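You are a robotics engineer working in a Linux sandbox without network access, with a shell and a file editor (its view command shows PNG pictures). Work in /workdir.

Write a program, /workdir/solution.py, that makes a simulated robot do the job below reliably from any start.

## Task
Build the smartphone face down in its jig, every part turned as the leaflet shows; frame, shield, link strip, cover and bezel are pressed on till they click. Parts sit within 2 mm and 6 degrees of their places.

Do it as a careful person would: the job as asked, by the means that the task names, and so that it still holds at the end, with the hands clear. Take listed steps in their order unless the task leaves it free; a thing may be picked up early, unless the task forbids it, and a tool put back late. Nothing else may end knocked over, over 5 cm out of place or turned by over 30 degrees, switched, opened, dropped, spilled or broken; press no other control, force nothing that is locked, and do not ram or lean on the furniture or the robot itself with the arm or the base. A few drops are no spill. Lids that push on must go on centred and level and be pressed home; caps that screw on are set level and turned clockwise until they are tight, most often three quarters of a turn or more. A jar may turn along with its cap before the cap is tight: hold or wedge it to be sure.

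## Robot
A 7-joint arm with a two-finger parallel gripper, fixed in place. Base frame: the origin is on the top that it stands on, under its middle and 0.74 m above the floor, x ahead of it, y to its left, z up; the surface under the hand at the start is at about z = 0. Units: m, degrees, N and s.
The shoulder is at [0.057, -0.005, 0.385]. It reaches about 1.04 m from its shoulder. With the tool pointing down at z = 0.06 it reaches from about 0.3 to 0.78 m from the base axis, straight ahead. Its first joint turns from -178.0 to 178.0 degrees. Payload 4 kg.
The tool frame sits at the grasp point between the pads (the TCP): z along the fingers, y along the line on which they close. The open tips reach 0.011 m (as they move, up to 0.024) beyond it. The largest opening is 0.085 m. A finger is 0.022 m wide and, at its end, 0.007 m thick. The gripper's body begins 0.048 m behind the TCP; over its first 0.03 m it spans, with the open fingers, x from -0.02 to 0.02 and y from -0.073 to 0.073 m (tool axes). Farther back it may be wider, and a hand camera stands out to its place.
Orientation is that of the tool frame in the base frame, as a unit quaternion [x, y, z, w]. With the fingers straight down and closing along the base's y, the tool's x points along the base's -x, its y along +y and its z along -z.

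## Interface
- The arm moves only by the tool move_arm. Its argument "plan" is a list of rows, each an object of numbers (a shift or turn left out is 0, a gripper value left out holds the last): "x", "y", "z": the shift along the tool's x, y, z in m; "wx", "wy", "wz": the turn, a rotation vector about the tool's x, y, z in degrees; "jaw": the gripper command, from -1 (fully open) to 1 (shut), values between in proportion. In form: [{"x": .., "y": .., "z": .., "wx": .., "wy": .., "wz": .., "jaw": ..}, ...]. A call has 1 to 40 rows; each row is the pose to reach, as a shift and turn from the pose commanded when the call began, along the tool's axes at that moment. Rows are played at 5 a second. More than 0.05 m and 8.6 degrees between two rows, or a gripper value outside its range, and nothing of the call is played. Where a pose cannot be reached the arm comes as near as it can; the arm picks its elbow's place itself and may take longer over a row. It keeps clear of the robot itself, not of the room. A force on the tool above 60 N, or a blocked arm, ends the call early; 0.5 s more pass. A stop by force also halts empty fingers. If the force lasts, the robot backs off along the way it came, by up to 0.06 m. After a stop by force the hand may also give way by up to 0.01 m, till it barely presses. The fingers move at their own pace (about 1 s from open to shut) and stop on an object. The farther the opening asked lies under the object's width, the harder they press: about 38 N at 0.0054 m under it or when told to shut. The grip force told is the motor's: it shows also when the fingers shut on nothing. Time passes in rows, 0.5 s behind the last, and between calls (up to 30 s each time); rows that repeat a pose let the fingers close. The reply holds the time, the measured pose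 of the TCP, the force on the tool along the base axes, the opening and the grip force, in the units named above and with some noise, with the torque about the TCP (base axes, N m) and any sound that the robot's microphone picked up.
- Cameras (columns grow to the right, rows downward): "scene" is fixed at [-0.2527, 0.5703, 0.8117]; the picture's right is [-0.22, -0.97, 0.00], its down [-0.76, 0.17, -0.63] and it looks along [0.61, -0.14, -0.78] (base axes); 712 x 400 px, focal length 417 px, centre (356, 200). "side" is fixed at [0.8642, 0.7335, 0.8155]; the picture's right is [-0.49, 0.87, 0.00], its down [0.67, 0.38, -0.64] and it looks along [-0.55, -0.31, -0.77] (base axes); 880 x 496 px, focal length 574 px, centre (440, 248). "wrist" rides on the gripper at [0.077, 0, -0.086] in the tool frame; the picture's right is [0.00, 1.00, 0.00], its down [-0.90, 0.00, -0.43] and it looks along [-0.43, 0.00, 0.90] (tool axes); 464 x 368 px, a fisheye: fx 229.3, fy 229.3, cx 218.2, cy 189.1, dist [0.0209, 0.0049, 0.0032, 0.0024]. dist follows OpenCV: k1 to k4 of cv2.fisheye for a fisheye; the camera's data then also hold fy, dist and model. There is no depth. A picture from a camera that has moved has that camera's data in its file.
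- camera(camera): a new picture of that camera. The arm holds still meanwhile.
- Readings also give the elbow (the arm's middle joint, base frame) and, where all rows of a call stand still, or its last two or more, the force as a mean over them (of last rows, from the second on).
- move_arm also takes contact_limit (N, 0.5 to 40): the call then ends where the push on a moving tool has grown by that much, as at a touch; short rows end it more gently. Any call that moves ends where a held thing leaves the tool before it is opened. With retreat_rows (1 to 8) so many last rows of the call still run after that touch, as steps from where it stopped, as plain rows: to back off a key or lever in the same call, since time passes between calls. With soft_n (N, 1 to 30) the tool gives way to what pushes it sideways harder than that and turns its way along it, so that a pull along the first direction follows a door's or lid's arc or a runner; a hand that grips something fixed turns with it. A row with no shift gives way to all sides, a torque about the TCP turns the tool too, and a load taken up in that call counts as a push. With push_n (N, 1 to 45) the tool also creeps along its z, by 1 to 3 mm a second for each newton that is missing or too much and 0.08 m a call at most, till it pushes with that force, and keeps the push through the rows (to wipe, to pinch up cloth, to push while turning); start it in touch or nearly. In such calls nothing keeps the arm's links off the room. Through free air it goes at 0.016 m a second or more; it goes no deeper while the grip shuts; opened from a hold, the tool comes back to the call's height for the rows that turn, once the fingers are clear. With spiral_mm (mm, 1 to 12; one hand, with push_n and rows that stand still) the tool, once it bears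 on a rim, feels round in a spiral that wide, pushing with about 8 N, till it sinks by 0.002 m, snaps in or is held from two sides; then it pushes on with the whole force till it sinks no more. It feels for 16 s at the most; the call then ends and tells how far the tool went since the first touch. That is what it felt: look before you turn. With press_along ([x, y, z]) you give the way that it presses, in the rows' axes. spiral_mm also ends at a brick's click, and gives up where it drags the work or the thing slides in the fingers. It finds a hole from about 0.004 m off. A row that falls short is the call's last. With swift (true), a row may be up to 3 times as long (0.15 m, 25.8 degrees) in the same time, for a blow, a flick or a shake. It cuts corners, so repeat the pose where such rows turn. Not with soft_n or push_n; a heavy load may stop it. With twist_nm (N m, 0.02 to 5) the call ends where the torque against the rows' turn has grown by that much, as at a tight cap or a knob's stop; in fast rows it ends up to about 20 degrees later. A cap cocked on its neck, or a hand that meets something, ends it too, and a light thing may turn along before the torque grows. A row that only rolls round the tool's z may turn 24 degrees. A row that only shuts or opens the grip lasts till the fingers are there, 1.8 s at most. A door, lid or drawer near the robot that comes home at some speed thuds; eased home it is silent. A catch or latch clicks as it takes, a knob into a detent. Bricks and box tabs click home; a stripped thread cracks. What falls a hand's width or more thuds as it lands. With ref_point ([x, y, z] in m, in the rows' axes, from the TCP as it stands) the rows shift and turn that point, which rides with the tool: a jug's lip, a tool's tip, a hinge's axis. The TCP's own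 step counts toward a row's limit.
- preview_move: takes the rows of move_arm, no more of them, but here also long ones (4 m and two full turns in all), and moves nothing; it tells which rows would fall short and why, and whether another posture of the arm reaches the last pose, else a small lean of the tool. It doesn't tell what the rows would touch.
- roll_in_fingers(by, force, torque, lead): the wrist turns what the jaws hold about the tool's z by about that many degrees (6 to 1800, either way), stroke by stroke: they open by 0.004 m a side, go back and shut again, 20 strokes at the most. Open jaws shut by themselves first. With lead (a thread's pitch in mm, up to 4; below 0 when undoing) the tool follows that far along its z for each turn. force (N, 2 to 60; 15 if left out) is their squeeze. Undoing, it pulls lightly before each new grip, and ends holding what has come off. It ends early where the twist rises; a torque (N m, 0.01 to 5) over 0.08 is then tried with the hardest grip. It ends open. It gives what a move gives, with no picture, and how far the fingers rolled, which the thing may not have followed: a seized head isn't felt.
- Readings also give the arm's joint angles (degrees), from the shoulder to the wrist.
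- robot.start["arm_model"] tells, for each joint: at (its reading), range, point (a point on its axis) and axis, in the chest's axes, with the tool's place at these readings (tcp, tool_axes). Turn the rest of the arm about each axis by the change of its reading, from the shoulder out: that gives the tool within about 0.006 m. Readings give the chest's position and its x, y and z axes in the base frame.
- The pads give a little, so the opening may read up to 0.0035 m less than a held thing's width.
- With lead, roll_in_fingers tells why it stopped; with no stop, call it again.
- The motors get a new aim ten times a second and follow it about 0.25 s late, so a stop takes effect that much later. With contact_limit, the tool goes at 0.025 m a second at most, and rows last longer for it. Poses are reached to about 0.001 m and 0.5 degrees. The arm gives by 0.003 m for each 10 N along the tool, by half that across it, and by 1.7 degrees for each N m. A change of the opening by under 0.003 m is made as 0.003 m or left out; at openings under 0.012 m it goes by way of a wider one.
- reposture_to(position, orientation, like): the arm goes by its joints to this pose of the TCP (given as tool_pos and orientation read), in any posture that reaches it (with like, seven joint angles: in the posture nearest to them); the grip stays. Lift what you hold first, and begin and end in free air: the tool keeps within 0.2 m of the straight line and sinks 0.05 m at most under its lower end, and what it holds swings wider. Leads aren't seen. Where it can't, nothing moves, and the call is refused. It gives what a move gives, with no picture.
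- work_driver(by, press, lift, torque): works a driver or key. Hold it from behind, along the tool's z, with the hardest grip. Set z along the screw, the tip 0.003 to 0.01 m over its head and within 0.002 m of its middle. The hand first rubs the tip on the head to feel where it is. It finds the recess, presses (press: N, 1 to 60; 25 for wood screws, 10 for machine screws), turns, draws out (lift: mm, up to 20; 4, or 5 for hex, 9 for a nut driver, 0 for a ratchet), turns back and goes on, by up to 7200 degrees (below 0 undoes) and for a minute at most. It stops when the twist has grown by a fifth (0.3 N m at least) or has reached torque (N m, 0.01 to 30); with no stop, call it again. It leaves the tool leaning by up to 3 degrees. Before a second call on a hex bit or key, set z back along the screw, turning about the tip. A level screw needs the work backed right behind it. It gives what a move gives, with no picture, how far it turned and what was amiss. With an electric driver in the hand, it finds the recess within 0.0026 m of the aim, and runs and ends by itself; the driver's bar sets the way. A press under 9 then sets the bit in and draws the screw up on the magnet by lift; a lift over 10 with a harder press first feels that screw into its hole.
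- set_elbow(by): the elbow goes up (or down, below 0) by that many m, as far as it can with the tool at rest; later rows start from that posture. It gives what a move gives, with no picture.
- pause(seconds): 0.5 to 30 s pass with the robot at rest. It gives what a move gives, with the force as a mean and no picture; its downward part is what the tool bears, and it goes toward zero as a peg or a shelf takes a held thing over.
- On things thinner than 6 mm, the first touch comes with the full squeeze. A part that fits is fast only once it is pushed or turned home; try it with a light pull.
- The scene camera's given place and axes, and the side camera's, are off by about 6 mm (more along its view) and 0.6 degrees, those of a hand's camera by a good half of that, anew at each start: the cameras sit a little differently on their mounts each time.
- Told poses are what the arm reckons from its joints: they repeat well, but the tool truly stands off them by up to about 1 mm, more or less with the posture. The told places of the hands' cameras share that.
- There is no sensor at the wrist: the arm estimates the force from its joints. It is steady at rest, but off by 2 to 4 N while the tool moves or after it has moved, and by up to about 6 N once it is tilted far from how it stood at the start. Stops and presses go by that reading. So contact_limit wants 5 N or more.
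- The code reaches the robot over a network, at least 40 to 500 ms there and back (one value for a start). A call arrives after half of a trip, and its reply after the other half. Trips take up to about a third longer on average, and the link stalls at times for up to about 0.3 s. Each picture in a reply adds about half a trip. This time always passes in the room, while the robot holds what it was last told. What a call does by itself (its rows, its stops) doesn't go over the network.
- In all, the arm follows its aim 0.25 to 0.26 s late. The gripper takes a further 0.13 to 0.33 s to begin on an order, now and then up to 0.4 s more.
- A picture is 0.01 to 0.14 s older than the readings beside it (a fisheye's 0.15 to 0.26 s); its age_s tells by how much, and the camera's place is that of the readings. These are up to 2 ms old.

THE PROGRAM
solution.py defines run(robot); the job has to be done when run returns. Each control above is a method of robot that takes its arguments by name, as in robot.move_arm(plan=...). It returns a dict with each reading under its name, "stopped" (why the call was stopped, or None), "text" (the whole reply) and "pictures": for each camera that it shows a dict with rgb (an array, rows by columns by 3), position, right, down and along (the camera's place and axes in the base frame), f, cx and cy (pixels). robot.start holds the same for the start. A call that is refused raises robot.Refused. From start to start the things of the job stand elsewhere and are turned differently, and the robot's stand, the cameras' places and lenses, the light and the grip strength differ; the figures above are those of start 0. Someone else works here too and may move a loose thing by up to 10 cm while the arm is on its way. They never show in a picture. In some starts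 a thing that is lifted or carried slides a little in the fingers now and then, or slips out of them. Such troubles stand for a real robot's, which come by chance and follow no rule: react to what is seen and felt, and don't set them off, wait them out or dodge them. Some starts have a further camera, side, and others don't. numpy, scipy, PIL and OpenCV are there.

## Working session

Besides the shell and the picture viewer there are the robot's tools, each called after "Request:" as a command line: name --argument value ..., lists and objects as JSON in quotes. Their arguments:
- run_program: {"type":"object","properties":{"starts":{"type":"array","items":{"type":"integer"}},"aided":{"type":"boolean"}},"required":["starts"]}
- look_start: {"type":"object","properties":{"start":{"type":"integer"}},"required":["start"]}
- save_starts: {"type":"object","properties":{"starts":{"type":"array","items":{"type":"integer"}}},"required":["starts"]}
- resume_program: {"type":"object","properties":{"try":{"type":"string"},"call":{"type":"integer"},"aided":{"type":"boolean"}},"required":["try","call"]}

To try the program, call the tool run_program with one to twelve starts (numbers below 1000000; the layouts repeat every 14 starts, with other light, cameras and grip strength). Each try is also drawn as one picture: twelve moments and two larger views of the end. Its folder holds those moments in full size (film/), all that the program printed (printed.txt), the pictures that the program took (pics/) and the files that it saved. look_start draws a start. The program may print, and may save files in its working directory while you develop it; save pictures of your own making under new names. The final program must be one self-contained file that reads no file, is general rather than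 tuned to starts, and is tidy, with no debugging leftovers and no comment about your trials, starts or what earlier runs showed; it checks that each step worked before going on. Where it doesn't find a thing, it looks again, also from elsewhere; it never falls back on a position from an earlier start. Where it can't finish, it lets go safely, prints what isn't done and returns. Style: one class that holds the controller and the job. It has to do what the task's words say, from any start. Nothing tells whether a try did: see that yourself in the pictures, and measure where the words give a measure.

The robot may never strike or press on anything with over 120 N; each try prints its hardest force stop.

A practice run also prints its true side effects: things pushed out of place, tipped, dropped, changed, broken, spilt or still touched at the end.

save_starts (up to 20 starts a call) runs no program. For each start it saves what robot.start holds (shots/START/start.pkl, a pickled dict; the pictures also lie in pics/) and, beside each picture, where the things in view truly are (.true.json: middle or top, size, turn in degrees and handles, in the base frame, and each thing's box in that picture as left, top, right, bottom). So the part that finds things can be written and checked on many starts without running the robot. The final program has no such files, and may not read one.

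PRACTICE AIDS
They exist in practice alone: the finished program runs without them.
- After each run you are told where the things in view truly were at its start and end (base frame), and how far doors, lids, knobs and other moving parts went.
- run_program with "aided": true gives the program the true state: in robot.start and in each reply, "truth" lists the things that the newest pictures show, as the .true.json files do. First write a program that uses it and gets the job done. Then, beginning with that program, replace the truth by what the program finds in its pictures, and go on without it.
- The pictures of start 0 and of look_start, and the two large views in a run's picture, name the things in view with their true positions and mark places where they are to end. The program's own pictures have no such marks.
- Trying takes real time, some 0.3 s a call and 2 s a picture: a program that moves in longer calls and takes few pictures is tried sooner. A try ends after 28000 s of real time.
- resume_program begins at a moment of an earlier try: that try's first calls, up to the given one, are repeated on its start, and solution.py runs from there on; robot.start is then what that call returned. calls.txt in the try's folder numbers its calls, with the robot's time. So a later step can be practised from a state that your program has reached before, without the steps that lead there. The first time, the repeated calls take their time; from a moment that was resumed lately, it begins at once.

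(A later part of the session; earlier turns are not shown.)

```bash
cd /workdir && cat src/20_vision.py
```

```text
    # ------------------------------------------------------------------ geometry

    @staticmethod
    def pose(position=(0, 0, 0), turn=(0, 0, 0)):
        """A 4 x 4 pose from a position and a rotation vector."""
        matrix = np.eye(4)
        matrix[:3, :3] = cv2.Rodrigues(np.array(turn, float))[0]
        matrix[:3, 3] = position
        return matrix

    @staticmethod
    def apply(pose, points):
        return points @ pose[:3, :3].T + pose[:3, 3]

    @staticmethod
    def turn_of(pose):
        return Rotation.from_matrix(pose[:3, :3]).as_rotvec()

    @staticmethod
    def yaw_of(pose):
        return np.arctan2(pose[1, 0] - pose[0, 1], pose[0, 0] + pose[1, 1])

    @staticmethod
    def tilt_of(pose):
        return np.arccos(min(1, abs(pose[2, 2])))

    def level(self, pose):
        return self.pose(pose[:3, 3], (0, 0, self.yaw_of(pose)))

    def shifted(self, pose, shift):
        return self.pose(shift) @ pose

    def gap(self, first, second):
        """The shift and the turn that lead from the first pose to the second, along the axes of the first."""
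        between = np.linalg.inv(first) @ second
        return between[:3, 3], self.turn_of(between)

    # ------------------------------------------------------------------ models

    def build_attitudes(self, name):
        """A model of a thing for each way in which it can lie, upright first. Its 'frame' is the thing's own axes."""
        upright = dict(self.build_model(MODELS[name]), frame=np.eye(4), flank=FLANKS.get(name, MODELS[name][0][5]) * MM)
        attitudes = [upright]
        solids = [plate for plate in MODELS[name] if plate[5] > plate[4]]
        for turn in TUMBLES if upright['size'].max() < SMALL else ():
            frame = self.pose(turn=np.radians(turn)).round()
            middles = self.apply(frame, upright['middles'])
            halves = abs(self.apply(frame, np.array([(plate[2], plate[3] or plate[2], plate[5] - plate[4]) for plate in solids]))) * MM / 2
            frame[:3, 3] = -np.append(middles[0, :2], (middles - halves)[:, 2].min())
            plates = [(x, y, 2 * a, 2 * b, z - c, z + c, plate[6])
                      for (x, y, z), (a, b, c), plate in zip((middles + frame[:3, 3]) / MM, halves / MM, solids)]
            attitudes.append(dict(self.build_model(plates), frame=frame, flank=plates[0][5] * MM))
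        return attitudes

    def build_model(self, plates):
        """Turns a stack of plates into boxes, and into sample points on the edges that show from above."""
        shape = np.array([plate[:6] for plate in plates], float) * MM
        disc = shape[:, 3] == 0
        shape[disc, 3] = shape[disc, 2]
        half = shape[:, 2:4] / 2
        solid = shape[:, 5] > shape[:, 4]
        model = dict(shape=shape, disc=disc, colours=[plate[6] for plate in plates],
                     size=np.append(2 * (abs(shape[:, :2]) + half).max(0), shape[:, 5].max()),
                     middles=np.c_[shape[:, :2], shape[:, 4:6].mean(1)][solid],
                     halves=np.c_[half * np.where(disc, .8, 1)[:, None], (shape[:, 5] - shape[:, 4]) / 2][solid])
        spacing = np.clip(model['size'][:2].mean() / 40, .7 * MM, 4 * MM)
        points, normals, owners = [], [], []
        for index, middle in enumerate(shape[:, :2]):
            if disc[index]:
                angles = np.linspace(0, 2 * np.pi, int(2 * np.pi * half[index, 0] / spacing) + 4, endpoint=False)
                outward = np.c_[np.cos(angles), np.sin(angles)]
                rim = outward * half[index]
            else:
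                rim, outward = [], []
                for normal in np.array([(1, 0), (-1, 0), (0, 1), (0, -1)]):
                    side = abs(normal[::-1]) * half[index]
                    run = .88 * side.sum() - .5 * MM
                    for share in np.linspace(-1, 1, int(2 * run / spacing) + 1) if run > spacing / 2 else ():
                        rim.append(normal * half[index] + abs(normal[::-1]) * run * share)
                        outward.append(normal)
            points += list(middle + np.array(rim))
            normals += list(outward)
            owners += [index] * len(rim)
        points, normals, owners = np.array(points), np.array(normals, float), np.array(owners)
        inner = self.top_plate(model, points - .25 * MM * normals)
        outer = self.top_plate(model, points + .25 * MM * normals)
        names = np.array(model['colours'] + [''])
        keep = (inner == owners) & (names[inner] != names[outer]) & ((outer < 0) | (shape[outer, 5] <= shape[inner, 5]))
        inner, outer = inner[keep], outer[keep]
        rgb = np.array([COLOURS[name][0] for name in model['colours']], float)
        step = (rgb[outer] - rgb[inner]) * (outer >= 0)[:, None]
        model.update(points=np.c_[points[keep], shape[inner, 5]], normals=np.c_[normals[keep], np.zeros(keep.sum())],
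                     feet=np.where(outer < 0, shape[inner, 4], shape[outer, 5]), inner=names[inner], outline=outer < 0,
                     step=step / np.maximum(np.linalg.norm(step, axis=1), 1)[:, None])
        return model

    @staticmethod
    def top_plate(model, points):
        """For each point of the plan view, the index of the plate that shows there, or -1."""
        order = np.argsort(model['shape'][:, 5], kind='stable')[::-1]
        x, y, width, length = model['shape'][order, :4].T
        across, along = ((points[..., :1] - x) * 2 / width) ** 2, ((points[..., 1:] - y) * 2 / length) ** 2
        inside = np.where(model['disc'][order], across + along, np.maximum(across, along)) <= 1
        return np.where(inside.any(-1), order[inside.argmax(-1)], -1)

    def boxes_of(self, name, pose):
        return pose, self.models[name]['middles'], self.models[name]['halves']

    @staticmethod
    def tip_reach(width):
        """How far the finger tips stand beyond the grasp point at an opening."""
        return np.sqrt((57.5 * MM) ** 2 - (width / 2 - 5.5 * MM) ** 2) - 33.2 * MM

    def hand_boxes(self, tool, width):
        """The fingers, their links and the gripper's body."""
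        tip, inner = self.tip_reach(width), width / 2
        middles = [(0, 0, -.098)]
        halves = [(.038, .04, .05)]
        for side in (-1, 1):
            middles += [(0, side * (inner + .0035), tip - .019), (0, side * (inner + .011), tip - .036),
                        (0, side * (inner + .03) / 2 + side * .008, tip - .068)]
            halves += [(.011, .0035, .019), (.012, .011, .014), (.02, (inner + .04) / 2, .024)]
        return tool, np.array(middles), np.array(halves)

    def hidden(self, points, eye, bodies, margin=0.0):
        """Which of the points lie behind one of the bodies (pose, box middles, box half sizes), seen from the eye."""
        result = np.zeros(len(points), bool)
        for pose, middles, halves in bodies if len(points) else ():
            back = np.linalg.inv(pose)
            start = self.apply(back, points)
            ray = self.apply(back, eye) - start
            ray[abs(ray) < 1e-9] = 1e-9
            grown = halves + (margin, margin, 0)
            low = (middles - grown - start[:, None]) / ray[:, None]
            high = (middles + grown - start[:, None]) / ray[:, None]
            enter, leave = np.minimum(low, high).max(2), np.maximum(low, high).min(2)
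            result |= (leave > np.maximum(enter, 0) + .002).any(1)
        return result

    # ------------------------------------------------------------------ pictures

    def view_of(self, picture, hand=None):
        view = dict(picture, image=picture['rgb'] * (self.balance if hand else np.float32(1)), hand=hand, mounted=np.eye(4))
        view['mounted'][:3] = np.c_[picture['right'], picture['down'], picture['along'], picture['position']]
        return view

    def eye_of(self, view):
        return view['mounted'] @ self.mount if view['hand'] else view['mounted']

    def project(self, view, points):
        """The pixels of points in the base frame, and whether they are in the picture."""
        eye = self.eye_of(view)
        local = (points - eye[:3, 3]) @ eye[:3, :3]
        radius = np.hypot(local[..., 0], local[..., 1]) + 1e-12
        angle = np.arctan2(radius, local[..., 2])
        if view.get('model') == 'fisheye':
            scale = angle * np.polyval(np.append(view['dist'][::-1], 1), angle ** 2) / radius
        else:
            scale = 1 / np.maximum(local[..., 2], 1e-3)
        pixels = local[..., :2] * scale[..., None] * (view['f'], view.get('fy', view['f'])) + (view['cx'], view['cy'])
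        rows, columns = view['image'].shape[:2]
        inside = (pixels > 3).all(-1) & (pixels < (columns - 4, rows - 4)).all(-1) & (angle < 57 * DEG)
        return pixels, inside

    @staticmethod
    def sample(view, pixels):
        flat = pixels.reshape(len(pixels), -1, 2).astype(np.float32)
        values = cv2.remap(view['image'], flat, None, cv2.INTER_CUBIC, borderMode=cv2.BORDER_REPLICATE)
        return values.reshape(pixels.shape[:-1] + (3,))

    @staticmethod
    def hue_of(rgb):
        red, green, blue = np.moveaxis(np.asarray(rgb, np.float32), -1, 0)
        mean = (red + green + blue) / 3 + 12
        return np.stack([(red - green) / mean, ((red + green) / 2 - blue) / mean], -1) * .7

    def likeness(self, rgb, colour, lenience=1.0):
        """How well pixels match a colour, from 0 to 1. Bright metal loses its hue in a highlight."""
        typical, spread = COLOURS[colour]
        match = 1 / (1 + (((self.hue_of(rgb) - self.hue_of(typical)) / (spread * lenience)) ** 2).sum(-1) ** 2 / 2)
        light = rgb.mean(-1)
        if colour == 'dark':
            return match * np.clip((135 - light) / 55, 0, 1)
        if colour == 'slate':
            return match * np.clip((185 - light) / 50, 0, 1)
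        if colour == 'steel':
            return match * np.clip((light - 40) / 40, 0, 1)
        if colour in ('grey', 'white'):
            return match * np.clip((light - 60) / 55, 0, 1)
        if colour in ('gold', 'copper'):
            return np.maximum(match, np.clip((light - 190) / 40, 0, 1) * np.clip((rgb[..., 0] - rgb[..., 2]) / 30, 0, 1))
        return match

    # ------------------------------------------------------------------ fitting a model to pictures

    def match_edges(self, name, pose, view, reach, bodies):
        """Looks for each visible edge point of a model within reach pixels of where the pose puts it.

        Returns the points, how the edge's pixel offset grows as they move, the offsets found and their weights.
        """
        model, eye = self.models[name], self.eye_of(view)[:3, 3]
        normals = model['normals'] @ pose[:3, :3].T
        tops = self.apply(pose, model['points'])
        feet = self.apply(pose, np.c_[model['points'][:, :2], model['feet']])
        facing = ((eye - tops) * normals).sum(1) > 0
        black = np.isin(model['inner'], ('dark', 'slate', 'tray'))
        points = np.where((facing & black)[:, None], feet, tops)
        pixels, inside = self.project(view, points)
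        slope = np.stack([self.project(view, points + axis)[0] - pixels for axis in np.eye(3) * 1e-5], -1) / 1e-5
        along = np.einsum('nij,nj->ni', slope, np.cross(pose[:3, 2], normals))
        along /= np.linalg.norm(along, axis=1)[:, None]
        across = along[:, ::-1] * (-1, 1)
        gradient = np.einsum('ni,nij->nj', across, slope)
        flank = abs((gradient * (tops - feet)).sum(1)) * (facing & ~black)
        trust = np.where(flank > 3.5, .25, np.exp(-(flank / .8) ** 2))
        seen = inside & (trust > .1) & ~self.hidden(points + normals * .1 * MM, eye, [self.boxes_of(name, pose)])
        seen[seen] = ~self.hidden(points[seen], eye, bodies, .6 * MM)
        if view['hand']:
            seen[seen] = ~self.hidden(points[seen], eye, [view['hand']], -.6 * MM if name == self.held else 2 * MM)
        if not seen.any():
            return np.zeros((0, 3)), np.zeros((0, 3)), np.zeros(0), np.zeros(0), np.zeros(0)
        offsets = np.arange(-reach - 2, reach + 2.01, .25)
        lines = pixels[seen, None] + across[seen, None] * offsets[:, None]
        profile = sum(self.sample(view, lines + along[seen, None] * side) for side in (-1, 0, 1)) / 3
        change = profile[:, 12:-4] - profile[:, 4:-12]
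        strength = np.where(model['outline'][seen, None], np.linalg.norm(change, axis=2),
                            np.einsum('nsc,nc->ns', change, model['step'][seen]))
        belongs = np.zeros(strength.shape)
        for colour in set(model['inner'][seen]):
            rows = model['inner'][seen] == colour
            within, beyond = self.likeness(profile[rows, 2:-14], colour), self.likeness(profile[rows, 14:-2], colour)
            belongs[rows] = .25 + .75 * np.clip(within * (1.4 - beyond), 0, 1)
        offsets = offsets[8:-8]
        peak = np.zeros(strength.shape, bool)
        peak[:, 1:-1] = (strength[:, 1:-1] >= strength[:, :-2]) & (strength[:, 1:-1] > strength[:, 2:])
        merit = peak * np.sqrt(np.maximum(strength, 0)) * belongs * np.exp(-.5 * (offsets / reach) ** 2)
        rows, best = np.arange(len(merit)), np.clip(merit.argmax(1), 1, len(offsets) - 2)
        before, at, after = (strength[rows, best + k] for k in (-1, 0, 1))
        found = offsets[best] + .125 * np.clip((after - before) / np.maximum(2 * at - before - after, 1e-6), -1, 1)
        clear = peak[rows, best] * np.clip((at - 6) / 22, 0, 1) * np.sqrt(belongs[rows, best])
        return points[seen], gradient[seen], found, clear * trust[seen], trust[seen]

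    def fit(self, name, pose, views, spread, reaches=(6, 4, 3, 2, 2), bodies=(), calibrate=False):
        """Moves a pose till the model's edges lie on those in the views; with calibrate, the hand camera too.

        spread tells how far it may be off: along its x, y and z in mm, then about them in degrees.
        Returns the pose and the share of the visible edges that agree with it.
        """
        prior = 1 / (np.array(spread) * np.repeat((MM, DEG), 3)) ** 2
        if calibrate:
            prior = np.r_[prior, [(5 * MM) ** -2] * 3, [(.5 * DEG) ** -2] * 3]
        centre = self.pose((0, 0, self.models[name]['points'][:, 2].mean()))
        first = now = pose @ centre
        share = 0.0
        for reach in reaches:
            terms = []
            for view in views:
                points, gradient, *rest = self.match_edges(name, now @ np.linalg.inv(centre), view, reach, bodies)
                moves = [np.c_[gradient @ frame[:3, :3], np.cross(points - frame[:3, 3], gradient) @ frame[:3, :3]]
                         for frame in (now, self.eye_of(view))]
                terms.append((np.c_[moves[0], -moves[1]][:, :len(prior)], *rest))
            jacobian, found, weight, trust = map(np.concatenate, zip(*terms))
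            if trust.sum() < 12:
                return pose, 0.0
            strayed = np.concatenate(self.gap(first, now) + self.gap(np.eye(4), self.mount))[:len(prior)]
            step = np.zeros(len(prior))
            for scale in np.array([.5, .35, .25, .25]) * reach:
                weighted = jacobian.T * (weight / (1 + ((found - jacobian @ step) / scale) ** 2))
                step = np.linalg.solve(weighted @ jacobian + np.diag(prior), weighted @ found - prior * strayed)
            now = now @ self.pose(step[:3], step[3:6])
            if calibrate:
                self.mount = self.mount @ self.pose(step[6:9], step[9:])
            share = (weight * (abs(found - jacobian @ step) < .8)).sum() / trust.sum()
        return now @ np.linalg.inv(centre), share

    def colour_score(self, name, pose, views, bodies=()):
        """How well the colours on a thing's top agree with the views, from 0 to 1."""
        model = self.models[name]
        grid = np.stack(np.meshgrid(*[np.linspace(-.46, .46, 31) * side for side in model['size'][:2]]), -1).reshape(-1, 2)
        plates = self.top_plate(model, grid)
        points = self.apply(pose, np.c_[grid, model['shape'][plates, 5] + .1 * MM])[plates >= 0]
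        colours = np.array(model['colours'])[plates[plates >= 0]]
        matches, in_sight = {colour: [] for colour in set(colours)}, 0
        for view in views:
            eye = self.eye_of(view)[:3, 3]
            pixels, seen = self.project(view, points)
            seen &= ~self.hidden(points, eye, [view['hand']] if view['hand'] else [])
            in_sight += seen.sum()
            seen &= ~self.hidden(points, eye, bodies)
            rgb = self.sample(view, pixels[None])[0]
            for colour in matches:
                matches[colour] += list(self.likeness(rgb[seen & (colours == colour)], colour, 1.3 if colour == 'dark' else 1.1))
        means = [(np.mean(values), len(values)) for values in matches.values() if values]
        if not means:
            return 0.0
        means, counts = np.array(means).T
        return float(np.exp(np.average(np.log(means + .02), weights=np.sqrt(counts))) * min(1, 2 * counts.sum() / in_sight))

    def plan_view(self, view, centre, radius, height, cell):
        """The picture as seen straight from above on a level plane, and where it shows that plane."""
        steps = np.arange(-radius, radius, cell)
        points = np.stack(np.broadcast_arrays(centre[0] + steps[None], centre[1] + steps[:, None], height), -1)
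        pixels, seen = self.project(view, points)
        if view['hand']:
            coarse = points[::4, ::4]
            blocked = self.hidden(coarse.reshape(-1, 3), self.eye_of(view)[:3, 3], [view['hand']], 2 * MM)
            seen &= ~np.kron(blocked.reshape(coarse.shape[:2]), np.ones((4, 4), bool))[:len(steps), :len(steps)]
        return self.sample(view, pixels), seen, points

    def candidates(self, name, view, centre, radius, height, count=3):
        """The likeliest level poses of a thing with its top near a height, by its pattern of colours: (score, pose)."""
        model = self.models[name]
        size = model['size']
        cell = max(.9 * MM, size[:2].mean() / 45)
        span = np.hypot(*size[:2]) / 2 + 4 * cell
        rgb, seen, points = self.plan_view(view, centre, radius + span, height, cell)
        colours = sorted(set(model['colours']))
        maps = {colour: np.where(seen, self.likeness(rgb, colour), .25).astype(np.float32) for colour in colours}
        reach = int(span / cell)
        grid = np.stack(np.meshgrid(*[np.arange(-reach, reach + 1) * cell] * 2), -1)
        best = yaws = 0
        for yaw in np.arange(0, 360, 8 if size[:2].max() > .04 else 15) * DEG:
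            local = grid @ self.pose(turn=(0, 0, yaw))[:2, :2]
            plates = self.top_plate(model, local)
            beyond = (abs(local) - size[:2] / 2).max(-1)
            ring = (beyond > cell) & (beyond < 4 * cell)
            total = weights = 0
            for colour in colours:
                own = np.append(np.array(model['colours']) == colour, False)[plates]
                other = (ring | (plates >= 0)) & ~own
                if own.any():
                    kernel = (own / own.sum() - .7 * other / other.sum()).astype(np.float32)
                    weight = own.sum() ** .25
                    total = total + weight * np.log(np.maximum(cv2.matchTemplate(maps[colour], kernel, cv2.TM_CCORR), 0) + .05)
                    weights += weight
            score = np.exp(total / weights)
            yaws, best = np.where(score > best, yaw, yaws), np.maximum(score, best)
        found = []
        for _ in range(count):
            row, column = np.unravel_index(best.argmax(), best.shape)
            place = points[row + reach, column + reach] - (0, 0, model['points'][:, 2].mean())
            found.append((float(best[row, column]), self.pose(place, (0, 0, yaws[row, column]))))
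            cv2.circle(best, (int(column), int(row)), int(size[:2].min() / cell * .6) + 1, 0, -1)
        return found
```

```bash
cd /workdir && cat src/30_arm.py src/40_find.py
```

```text
    # ------------------------------------------------------------------ the arm's reach

    def forward(self, joints):
        """The tool's pose at these joint angles, and a point and the axis of each joint."""
        pose, points, axes = np.eye(4), [], []
        for (point, axis, zero), angle in zip(self.chain, joints):
            points.append(self.apply(pose, point))
            axes.append(pose[:3, :3] @ axis)
            step = self.pose(turn=axis * (angle - zero))
            step[:3, 3] = point - step[:3, :3] @ point
            pose = pose @ step
        return pose @ self.chain_end, np.array(points), np.array(axes)

    def wrist_of(self, tool):
        """Where the wrist's middle is, seen from the shoulder."""
        return tool[:3, 3] - .3095 * tool[:3, 2] - self.shoulder

    def postures(self, tool):
        """Joint angles with the elbow up that reach a pose clear of their stops and of the leaflet, best first."""
        wrist = self.wrist_of(tool)
        if not .247 < np.linalg.norm(wrist) < .729:
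            return
        bearing, free = np.arctan2(wrist[1], wrist[0]), [0, 1, 3, 4, 5, 6]
        for swivel in np.array([0, -.3, .3, -.6, -.9]) * (1 if bearing > 0 else -1):
            joints = np.array([bearing, .6, swivel, 1.6, 0, .9, self.yaw_of(tool @ FACE_DOWN) - bearing + np.pi])
            for _ in range(40):
                pose, points, axes = self.forward(joints)
                error = np.r_[tool[:3, 3] - pose[:3, 3], .3 * cv2.Rodrigues(tool[:3, :3] @ pose[:3, :3].T)[0].ravel()]
                if np.linalg.norm(error) < 1e-4:
                    joints = (joints + np.pi) % (2 * np.pi) - np.pi
                    inside = (joints > self.limits[:, 0] + 3 * DEG) & (joints < self.limits[:, 1] - 3 * DEG)
                    if inside.all() and self.leaflet_gap(joints) > .025:
                        yield joints
                    break
                jacobian = np.c_[np.cross(axes, pose[:3, 3] - points), .3 * axes].T[:, free]
                step = jacobian.T @ np.linalg.solve(jacobian @ jacobian.T + 1e-5 * np.eye(6), error)
                joints[free] += step * min(1, .4 / abs(step).max())
                joints[3] = max(joints[3], .05)

    def reaches(self, tool):
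        """Whether the arm can take up a pose. Near the base, the robot is asked whether it would meet itself."""
        if next(self.postures(tool), None) is None:
            return False
        if np.linalg.norm(tool[:2, 3]) > .42:
            return True
        try:
            verdict = self.robot.preview_move(plan=self.rows_to([tool]))['text']
        except self.robot.Refused:
            return False
        return 'every row is in reach' in verdict or 'another posture' in verdict

    def leaflet_gap(self, joints):
        """How far the forearm, the hand and its camera stay from the leaflet."""
        if self.leaflet is None:
            return 1.0
        tool, points, _ = self.forward(joints)
        wrist = self.wrist_of(tool) + self.shoulder
        balls = np.r_[np.linspace(points[3], wrist, 5), np.linspace(wrist, self.apply(tool, np.array([0, 0, -.02])), 6),
                      [self.apply(tool, CAMERA)]]
        beyond = abs(self.apply(np.linalg.inv(self.leaflet), balls)) - LEAFLET
        return (np.linalg.norm(np.maximum(beyond, 0), axis=1) - np.r_[[.05] * 5, [.06] * 6, .03]).min()

    def hand_points(self, width):
        """The corners of the hand and of its camera, along the tool's axes."""
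        _, middles, halves = self.hand_boxes(None, width)
        return np.r_[(middles[:, None] + halves[:, None] * CORNERS).reshape(-1, 3), CAMERA + .022 * CORNERS]

    def corners_of(self, name):
        return (CORNERS + (0, 0, 1)) * self.models[name]['size'] / 2

    def load_points(self, tool):
        """The corners of the hand and of what it holds."""
        points = self.hand_points(self.width)
        if self.held:
            points = np.r_[points, self.apply(self.grip, self.corners_of(self.held))]
        return self.apply(tool, points)

    def lowest(self, tool):
        return self.load_points(tool)[:, 2].min() - self.table

    def lifted(self, tool):
        """The pose, raised as far as it takes to pass over all that lies on the table."""
        return self.shifted(tool, (0, 0, max(0, CRUISE - self.lowest(tool))))

    # ------------------------------------------------------------------ moving

    def note(self, reply):
        self.tool = self.pose(reply['tool_pos'], Rotation.from_quat(reply['orientation']).as_rotvec())
        self.joints = np.radians(reply['joint angles'])
        self.width, self.force = reply['width'], np.array(reply.get('mean force', reply['force']))
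        self.reply = reply
        if self.held:
            self.place(self.held, self.tool @ self.grip)

    def command(self, control, **arguments):
        """Uses one of the robot's controls and keeps the readings that come back."""
        try:
            self.note(getattr(self.robot, control)(**arguments))
        except self.robot.Refused as refusal:
            raise OutOfReach(f'{control} was refused: {refusal}') from None
        self.snaps += self.reply['text'].count('snap')
        if self.reply['stopped']:
            self.aim = self.tool
        if self.held and (self.reply['gripper_force'] < 1.5 or self.width < self.held_width - 1.5 * MM):
            name, self.held = self.held, None
            self.let_lie(name)
            self.astray.add(name)
            raise Trouble(f'the {name} slipped out of the fingers')

    def rows_to(self, poses):
        return [dict(zip(('x', 'y', 'z', 'wx', 'wy', 'wz'), np.r_[shift, turn / DEG].tolist()))
                for shift, turn in (self.gap(self.aim, pose) for pose in poses)]

    def follow(self, poses, **options):
        """Moves the tool through poses, one for each row, and keeps track of the pose that the arm is aiming at."""
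        self.command('move_arm', plan=self.rows_to(poses), **options)
        if not self.reply['stopped']:
            self.aim = poses[-1]
            if np.linalg.norm(self.gap(self.tool, self.aim)[0]) > .008 + .0006 * np.linalg.norm(self.force):
                self.aim = self.tool

    def glide(self, target, step=.025, rest=0, **options):
        """Moves the tool in a straight line, by a step for each row, and lets it rest there for some rows."""
        shift, turn = self.gap(self.aim, target)
        count = min(40 - rest, int(max(np.linalg.norm(shift) / step, np.linalg.norm(turn) / (7 * DEG))) + 1)
        shares = np.minimum(np.arange(1, count + rest + 1) / count, 1)
        self.follow([self.aim @ self.pose(shift * share, turn * share) for share in shares], **options)

    def settle(self, target, tolerance=.3 * MM, tries=3):
        """Corrects the aim till the readings agree with the target."""
        for _ in range(tries):
            shift, turn = self.gap(self.tool, target)
            if np.linalg.norm(shift) < tolerance and np.linalg.norm(turn) < .4 * DEG:
                return
            self.glide(self.aim @ self.pose(.8 * shift, .8 * turn), rest=3)

    def swing(self, target, splits=3):
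        """Goes to a pose by the joints, in several hops where one would sag or graze the leaflet."""
        for goal in itertools.islice(self.postures(target), 3):
            path = np.linspace(self.joints, goal, 9)[1:-1]
            points = np.vstack([self.load_points(self.forward(joints)[0]) for joints in path])
            sags = points[:, 2].min() < self.table + .032 or self.headroom(points, self.held).min() < .005
            grazes = min(self.leaflet_gap(joints) for joints in path) < .015
            if splits and (sags or grazes):
                middle = self.lifted(self.forward(path[3])[0])
                if grazes:
                    middle = self.shifted(middle, .08 * self.leaflet[:3, 2])
                for spread in (0, .2, .4):
                    stop = self.shifted(middle, spread * middle[:3, 3] * (1, 1, 0))
                    if self.reaches(stop):
                        self.swing(stop, splits - 1)
                        return self.swing(target, splits - 1)
            try:
                self.command('reposture_to', position=target[:3, 3].tolist(), like=np.degrees(goal).tolist(),
                             orientation=Rotation.from_matrix(target[:3, :3]).as_quat().tolist())
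            except OutOfReach:
                continue
            if self.reply['stopped'] or np.linalg.norm(self.gap(self.tool, target)[0]) > 5 * MM:
                self.aim = self.tool
                raise Trouble(f'the arm did not arrive: {self.reply["stopped"]}')
            self.aim = target
            return
        raise OutOfReach('the arm finds no way there')

    def rise(self):
        """Goes straight up to cruising height."""
        if self.lowest(self.tool) < CRUISE - 3 * MM:
            self.glide(self.lifted(self.aim), step=.01)

    def travel(self, target):
        """Goes to cruising height over a pose, by a higher way where there is no low one."""
        self.rise()
        goal = self.lifted(target)
        try:
            self.swing(goal)
        except OutOfReach:
            self.glide(self.shifted(self.aim, (0, 0, max(0, .16 - self.lowest(self.aim)))))
            self.swing(self.shifted(goal, (0, 0, .11)))
            self.glide(goal)
            if np.linalg.norm(self.gap(self.tool, goal)[0]) > 5 * MM:
                raise

    def open_to(self, width):
        self.command('move_arm', plan=[{'jaw': float(np.clip(1 - width / .0425, -1, 1))}])

    # ------------------------------------------------------------------ looking

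    def picture(self):
        """A picture from the hand camera, taken once the arm has come to rest."""
        self.command('pause', seconds=.5)
        picture = self.robot.camera(camera='wrist')['pictures']['wrist']
        return self.view_of(picture, self.hand_boxes(self.tool, self.width))

    def outward(self, point):
        """The axis to turn about so that fingers over a point lean away from the arm's base."""
        way = (point - self.shoulder)[:2]
        return np.array([way[1], -way[0], 0]) / np.linalg.norm(way)

    def spin_of(self, tool):
        """Roughly the last joint's angle at a pose."""
        wrist = self.wrist_of(tool)
        return (self.yaw_of(tool @ FACE_DOWN) - np.arctan2(wrist[1], wrist[0])) % (2 * np.pi) - np.pi

    def look_at(self, point, distance, side=0, spin=None):
        """Takes a picture of a point, from some degrees to one side, with the last joint near an angle."""
        spin = self.joints[6] if spin is None else spin
        sight = CAMERA + distance * self.pose(turn=(side * DEG, 0, 0))[:3, :3] @ SIGHT
        options = []
        for yaw, lean in itertools.product(range(0, 360, 10), (0, 12, 24, 36, 48, -12, -24)):
            tool = self.pose(turn=self.outward(point) * lean * DEG) @ self.pose(turn=(0, 0, yaw * DEG)) @ FACE_DOWN
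            tool = self.lifted(self.shifted(tool, point - self.apply(tool, sight)))
            eye = self.apply(tool, CAMERA) - point
            slant = max(0, np.arccos(eye[2] / np.linalg.norm(eye)) - 28 * DEG)
            options.append((abs(lean) * DEG + 1.5 * slant + .2 * abs(self.spin_of(tool) - spin), tool))
        self.rise()
        for _, tool in sorted(options, key=lambda option: option[0]):
            with contextlib.suppress(OutOfReach):
                if self.reaches(tool):
                    self.swing(tool)
                    return dict(self.picture(), middle=point)
        raise OutOfReach('no place to look from')

    # ------------------------------------------------------------------ getting to know the bench

    def find_jig(self):
        """Finds the jig from afar and confirms it from above."""
        self.glide(self.shifted(self.tool, (0, 0, max(0, .38 - self.tool[2, 3]))))
        for bearing in (None, -50, 0, 50):
            if bearing is not None:
                self.swing(self.pose(self.shoulder + .4 * self.pose(turn=(0, 0, bearing * DEG))[:3, 0]) @ FACE_DOWN)
            found = [guess for view in self.fixed_views() + [self.picture()]
                     for guess in self.candidates('jig', view, (.35, 0), .6, PAD[2], 2)]
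            for _, guess in sorted(found, key=lambda guess: -guess[0])[:2]:
                with contextlib.suppress(OutOfReach):
                    view = self.look_at(guess[:3, 3], .47)
                    pose, share = self.sight_jig(view, guess)
                    if share > .4 and self.colour_score('jig', pose, [view]) > .35:
                        return pose
        raise Trouble('the jig is nowhere to be seen')

    def sight_jig(self, view, guess):
        pose = self.candidates('jig', view, guess[:3, 3], .13, PAD[2], 1)[0][1]
        return self.fit('jig', pose, [view], (20, 20, 10, 2, 2, 10), (10, 8, 6, 4, 3, 2))

    def calibrate(self, jig):
        """Learns from the jig how the hand camera truly sits and how it shows colours."""
        views, sightings = [], []
        first = 2.3 if self.joints[6] > 0 else -2.3
        for distance, side, share in ((.25, 0, 1), (.14, 15, 1), (.14, -15, .33), (.25, 0, -.33), (.14, 15, -.33), (.14, -15, -1)):
            views.append(self.look_at(self.apply(jig, PAD), distance, side, first * share))
            jig = self.level(self.sight_jig(views[-1], jig)[0])
            sightings.append(jig[:3, 3].copy())
        rows = [np.c_[np.eye(3), -self.eye_of(view)[:3, :3]] for view in views] + [np.eye(6)[2], .05 * np.eye(6)[3:]]
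        solution = np.linalg.lstsq(np.vstack(rows), np.concatenate(sightings + [np.zeros(4)]), rcond=None)[0]
        jig[:3, 3], self.mount = solution[:3], self.mount @ self.pose(solution[3:])
        jig, _ = self.fit('jig', jig, views, (5, 5, 1, .3, .3, 3), (6, 5, 4, 3, 2), calibrate=True)
        jig[2, 3] = self.feel_height(self.apply(jig, PAD)) - PAD[2]
        jig, share = self.fit('jig', self.level(jig), views, (5, 5, .005, .3, .3, 3), (5, 4, 3, 2, 2), calibrate=True)
        if share < .55:
            raise Trouble('the views of the jig do not agree')
        margin = np.stack(np.meshgrid((-.042, .042), np.linspace(-.06, .06, 30), .0135), -1).reshape(-1, 3)
        slate = np.median(np.vstack([self.colours_at(view, self.apply(jig, margin)) for view in views]), 0)
        self.balance = self.balance * np.float32(COLOURS['slate'][0] / slate * np.sqrt(slate.mean() / 85))
        label = np.stack(np.meshgrid(np.linspace(-.03, .03, 40), np.linspace(-.079, -.071, 8), .0135), -1).reshape(-1, 3)
        self.poses['jig'] = max((self.level(jig) @ self.pose(turn=(0, 0, turn)) for turn in (0, np.pi)), key=lambda end: sum(
            self.colours_at(view, self.apply(end, label)).mean(1).std() for view in views[::3]))
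        self.table = jig[2, 3]

    def colours_at(self, view, points):
        return self.sample(view, self.project(view, points)[0][None])[0]

    def feel_height(self, point):
        """The height at which the shut fingers touch a surface that is seen at a point."""
< truncated lines 275-366 >
...d as far beyond its edges as the margin says."""
        sides = [np.linspace(-half, half, int(half / .002) + 4) for half in self.models[name]['size'][:2] / 2 + margin]
        return self.apply(pose, np.stack(np.meshgrid(*sides, 0), -1).reshape(-1, 3))

    def turned_like(self, name, pose, reference):
        """Of the turns in which a thing looks the same, the one nearest to a reference."""
        step = 2 * np.pi / SYMMETRY.get(name, 1)
        return pose @ self.pose(turn=(0, 0, step * round((self.yaw_of(reference) - self.yaw_of(pose)) / step)))

    def headroom(self, points, *without):
        """How far points lie above the table and, for the lower ones, above the things on it, each along its own up."""
        room = points[:, 2] - self.table
        low = np.flatnonzero(room < room.min() + .045)
        points = points[low]
        least, most = points.min(0), points.max(0)
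        for name, pose in self.poses.items():
            model = self.models[name]
            near = (np.maximum(least - pose[:3, 3], pose[:3, 3] - most)[:2] < .71 * model['size'].max()).all()
            if near and not any(self.rests_on(name, other) for other in without):
                local = (points - pose[:3, 3]) @ pose[:3, :3]
                over = (abs(local[:, :2]) < model['size'][:2] / 2).all(1)
                if over.any():
                    tops = np.append(model['shape'][:, 5], -1)[self.top_plate(model, local[over, :2])]
                    room[low[over]] = np.minimum(room[low[over]], local[over, 2] - tops)
        return room

    def rested(self, name, pose, view=None):
        """Where a part would come to rest if it sank through a pose, straight down or along a view's line of sight."""
        way = self.eye_of(view)[:3, 3] - self.top_of(name, pose) if view else np.array([0, 0, 1])
        for height in np.arange(.044, -MM, -2 * MM):
            lowered = self.shifted(pose, way / way[2] * (self.table + height - pose[2, 3]))
            if np.quantile(self.headroom(self.underside(name, lowered, -MM), name), .25) < MM:
                break
        return lowered

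    def let_lie(self, name):
        """Notes how a part is likely to lie after it has left the fingers."""
        own = self.poses[name] @ self.models[name]['frame']
        pose, self.models[name] = max(((own @ np.linalg.inv(model['frame']), model) for model in self.attitudes[name]),
                                      key=lambda option: option[0][2, 2])
        self.place(name, self.rested(name, self.level(pose)))

    def upright(self, name):
        return self.models[name] is self.attitudes[name][0]

    def loose(self, *without):
        return [name for name in PARTS if name in self.poses and name not in self.fitted and name not in without]

    def lying_on(self, name):
        """The loose parts that lie on a part."""
        size, back = self.models[name]['size'], np.linalg.inv(self.poses[name])
        points = {other: self.underside(other, back @ self.poses[other], -MM) for other in self.loose(name)}
        return [other for other, local in points.items()
                if ((abs(local[:, :2]) < size[:2] / 2).all(1) & (local[:, 2] > size[2] / 2)).any()]

    def occluders(self, name, pose):
        """The boxes of the parts that may hide some of a thing at a pose."""
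        moved, reach = pose @ np.linalg.inv(self.poses.get(name, pose)), .09 + .6 * self.models[name]['size'].max()
        return [self.boxes_of(other, moved @ self.poses[other] if self.rests_on(other, name) else self.poses[other])
                for other in PARTS if other in self.poses and other not in (name, self.seats.get(name, ('',))[0])
                and (self.rests_on(other, name) or np.linalg.norm((self.poses[other] - pose)[:2, 3]) < reach)]

    # ------------------------------------------------------------------ finding parts

    def plausibility(self, name, pose):
        """Whether a part could be at a pose, from 0 to 1: not inside other things, which may look like it, nor in the air."""
        model = self.models[name]
        if model['size'].max() > .1:
            return 1.0
        points = self.underside(name, pose @ self.pose((0, 0, .75 * model['flank'])), -1.5 * MM)
        room = self.headroom(points, name)
        in_fixed = (self.headroom(points, name, *self.loose()) < 0).mean()
        afloat = room.min() > model['flank'] + .008 and 'cover' in self.poses
        doubt = (1 - .4 * (room < 0).mean()) if self.upright(name) else .75 * (room > 0).mean() ** 3
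        return doubt * (1 - in_fixed) ** 3 * (.4 if afloat else 1)

    def rate(self, name, start, views, spread, reaches):
        """Fits a part to views from a starting pose: (rating from 0 to 1, pose)."""
        pose, share = self.fit(name, start, views, spread, reaches, self.occluders(name, start))
        return share * self.colour_score(name, pose, views, self.occluders(name, pose)) * self.plausibility(name, pose), pose

    def guesses(self, name, views, stand=False):
        """The poses in which wide views may show a part, best first: (rating, pose)."""
        found = sorted(((score, pose, view) for view in views for score, pose in self.candidates(
            name, view, view['middle'], .16, self.table + .015, 3)), key=lambda guess: -guess[0])
        tries = [(self.stand_of(name), (4, 4, .2, .2, .2, 2), .5)] if stand else []
        tries += [(self.rested(name, pose, view), (8, 8, 5, 8, 8, 10), 0) for _, pose, view in found[:10]]
        rated = []
        for pose, spread, bonus in tries:
            if len(rated) < 6 and all(np.linalg.norm(pose[:2, 3] - other[:2, 3]) > .008 for _, other in rated):
                near = [view for view in views if np.linalg.norm((view['middle'] - pose[:3, 3])[:2]) < .24] or views
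                rating, pose = self.rate(name, pose, near, spread, (6, 4, 3, 2, 2))
                rated.append(((rating + .1 * bonus) * (1 + bonus), pose))
        return sorted(rated, key=lambda guess: -guess[0])

    def take_stock(self):
        """Notes where the overview shows each part."""
        for name in sorted(PARTS, key=lambda name: (name == 'cover', -self.models[name]['size'].prod())):
            self.poses[name] = self.turned_like(name, self.guesses(name, self.overview, name in STANDS)[0][1], self.poses['jig'])

    def search(self, name, views):
        """The places at which wide views may show a part, however it lies, best first."""
        noted, found = self.models[name], []
        for self.models[name] in self.attitudes[name]:
            found += self.guesses(name, views)
            if max(rating for rating, _ in found) > .5:
                break
        self.models[name], places = noted, []
        for rating, pose in sorted(found, key=lambda guess: -guess[0]):
            if rating > .05 and all(np.linalg.norm((pose - other)[:2, 3]) > .02 for other in places):
                places.append(pose)
        return places[:3]

    def refine(self, name, start, views):
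        """The fit to close views from a starting pose: (rating, pose). Lying flat is the likelier way."""
        pose, _ = self.fit(name, start, views, (8, 8, 8, 20, 20, 12), (10, 8, 6, 4), self.occluders(name, start))
        rating, pose = self.rate(name, pose, views, (4, 4, 4, 10, 10, 8), (3, 2, 2))
        if self.tilt_of(pose) < 9 * DEG:
            flat_rating, flat = self.rate(name, self.level(pose), views, (2, 2, 2, .05, .05, 3), (3, 2, 2))
            if 1.05 * flat_rating > rating:
                return 1.05 * flat_rating, flat
        return rating, pose

    def recognise(self, name, guess, views):
        """The best fit of a part to close views of a place, however it lies: (rating, pose, model)."""
        noted, rated = self.models[name], []
        point = views[0]['middle']
        for model in self.attitudes[name]:
            self.models[name] = model
            found = [pose for _, pose in self.candidates(name, views[0], point, .035, point[2], 2)]
            for index, start in enumerate([guess] + found[:1] + [self.rested(name, pose, views[0]) for pose in found]):
                if index < 2 or max(entry[0] for entry in rated) < .5:
                    for turn in (0, np.pi / 2) if name == 'shield' else (0,):
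                        rating, pose = self.refine(name, start @ self.pose(turn=(0, 0, turn)), views)
                        known = model is noted and index == 0 and not self.upright(name)
                        rated.append((rating * (1.15 if known else 1), pose, model))
            if max(entry[0] for entry in rated) > .5 and self.upright(name):
                break
        self.models[name] = noted
        return max(rated, key=lambda entry: entry[0])

    def grounded(self, name, pose, views):
        """The pose with its height taken from what the part lies on, where that is near the height that was seen."""
        gap = self.headroom(self.underside(name, pose, -1.5 * MM), name, *self.lying_on(name)).min()
        if abs(gap) > 2 * MM or name in CLICKING and self.distance_to_seat(name, pose) < .005:
            return pose
        return self.fit(name, self.shifted(pose, (0, 0, -gap)), views, (2, 2, .02, .05, .05, 2), (3, 2, 2), self.occluders(name, pose))[0]

    def distance_to_seat(self, name, pose):
        return np.linalg.norm((pose - self.seat_of(name))[:2, 3])

    def inspect(self, name, guess, spin):
        """Looks closely at a place from two sides: (rating, pose, model, views)."""
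        point, distance = self.top_of(name, guess), .135 + .2 * max(0, self.models[name]['size'].max() - .03)
        views = [self.look_at(point, distance, side, spin) for side in (-17, 17)]
        return (*self.recognise(name, guess, views), views)

    def leads(self, name):
        """Where a part may be: where it was last seen, then near there, then anywhere on the bench."""
        yield self.poses[name]
        print(f'looking for the {name}')
        place = self.poses[name][:3, 3]
        with contextlib.suppress(OutOfReach):
            if np.linalg.norm(place - self.poses['jig'][:3, 3]) < .12:
                self.find_phone()
            yield from self.search(name, [self.look_at(place, .24, side) for side in (-12, 12)])
        for rows in ((-.04,), (.06, -.14), (.02, -.22)):
            self.survey(rows)
            for tray in TRAYS:
                self.track_tray(tray, self.overview_of(self.poses[tray], .3), 15)
            yield from self.search(name, self.overview)

    def locate(self, name):
        """Finds a part precisely, and returns the views that show it or what covers it."""
        needed = .36
        for guess in self.leads(name):
            with contextlib.suppress(OutOfReach):
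                rating, pose, model, views = self.inspect(name, guess, self.likely_spin(name, guess))
                if rating > .15 and np.linalg.norm((pose - guess)[:2, 3]) > .015:
                    rating, pose, model, views = self.inspect(name, pose, None)
                self.log('RATING', name, round(rating, 2), fmt(pose), fmt(model['frame']) if model['frame'][2, 2] < 1 else '')
                if rating > needed:
                    self.models[name] = model
                    self.astray.discard(name)
                    self.place(name, self.turned_like(name, pose, self.poses['jig']) if self.upright(name) else pose)
                    for tray in TRAYS:
                        if np.linalg.norm((self.poses[tray] - pose)[:2, 3]) < .17:
                            self.track_tray(tray, views, 3)
                    self.place(name, self.grounded(name, self.poses[name], views))
                    return views
                if self.lying_on(name) and name not in self.astray:
                    return views
            needed = max(.22, needed - .02)
        raise Stuck(f'the {name} is nowhere to be seen')

    def likely_spin(self, name, pose):
        """The last joint's angle at which the hand is likely to take a part, so that it can look from there."""
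        plan = self.distance_to_seat(name, pose) > .005 and self.plan_grip(name, pose, self.seat_of(name), ask=False)
        return self.spin_of(pose @ plan['hold']) if plan else None

    def track_phone(self, views):
        """Corrects the poses of the jig and of the large parts that show in it. Returns how well the jig was seen."""
        on_top = ('cover',) if 'cover' in self.fitted else ('frame', 'main board') if 'frame' in self.fitted else ('display',)
        shares = []
        for name in ['jig'] + [name for name in on_top if name in self.fitted]:
            slack = 3 if name == 'jig' or self.seats[name][0] == 'battery' else .5
            pose, share = self.fit(name, self.poses[name], views, (slack, slack, .4 if name == 'jig' else .2, .1, .1, slack),
                                   (6, 4, 3, 2, 2) if slack > 1 else (2, 2, 2), self.occluders(name, self.poses[name]))
            shares.append(share)
            if share > .4:
                self.place(name, self.level(pose))
        return shares[0]

    def find_phone(self):
        """Finds the jig again after it has been moved."""
        view = self.look_at(self.poses['jig'][:3, 3], .35)
        sightings = []
        for name in {'jig', 'display', 'frame', 'cover'} & (self.fitted | {'jig'}):
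            for _, pose in self.candidates(name, view, self.poses['jig'][:3, 3], .13, self.top_of(name, self.poses[name])[2], 2):
                pose = self.shifted(pose, (0, 0, self.table - pose[2, 3]))
                pose = min((pose @ self.pose(turn=(0, 0, turn)) for turn in (0, np.pi)),
                           key=lambda end: np.linalg.norm(self.gap(self.poses['jig'], end)[1]))
                sightings.append(self.fit('jig', pose, [view], (20, 20, .1, .1, .1, 10), (10, 8, 6, 4, 3, 2)))
        pose, share = max(sightings, key=lambda sighting: sighting[1])
        if share > .3:
            self.place('jig', self.level(pose))

    def anchored(self, name, view):
        """The view with its camera's place corrected, so that what a part is set on shows where it is noted."""
        noted, base = dict(self.poses), self.seats[name][0]
        self.track_phone([view])
        moved, self.poses = noted[base] @ np.linalg.inv(self.poses[base]), noted
        return dict(view, mounted=moved @ view['mounted'])

    def misfit(self, name, views):
        """How far a part lies off its seat: sideways (m), in its turn (rad), and upward at its highest corner (m)."""
        self.track_phone(views)
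        views = [self.anchored(name, view) for view in views]
        pose = self.poses[name]
        self.place(name, self.fit(name, pose, views, (2, 2, 2, 5, 5, 5), (3, 2, 2), self.occluders(name, pose))[0])
        between = np.linalg.inv(self.seat_of(name)) @ self.poses[name]
        self.log('MISFIT', name, fmt(between), 'rise', round(self.underside(name, between)[:, 2].max() / MM, 2))
        return abs(between[:2, 3]).max(), abs(self.yaw_of(between)), self.underside(name, between)[:, 2].max()
```

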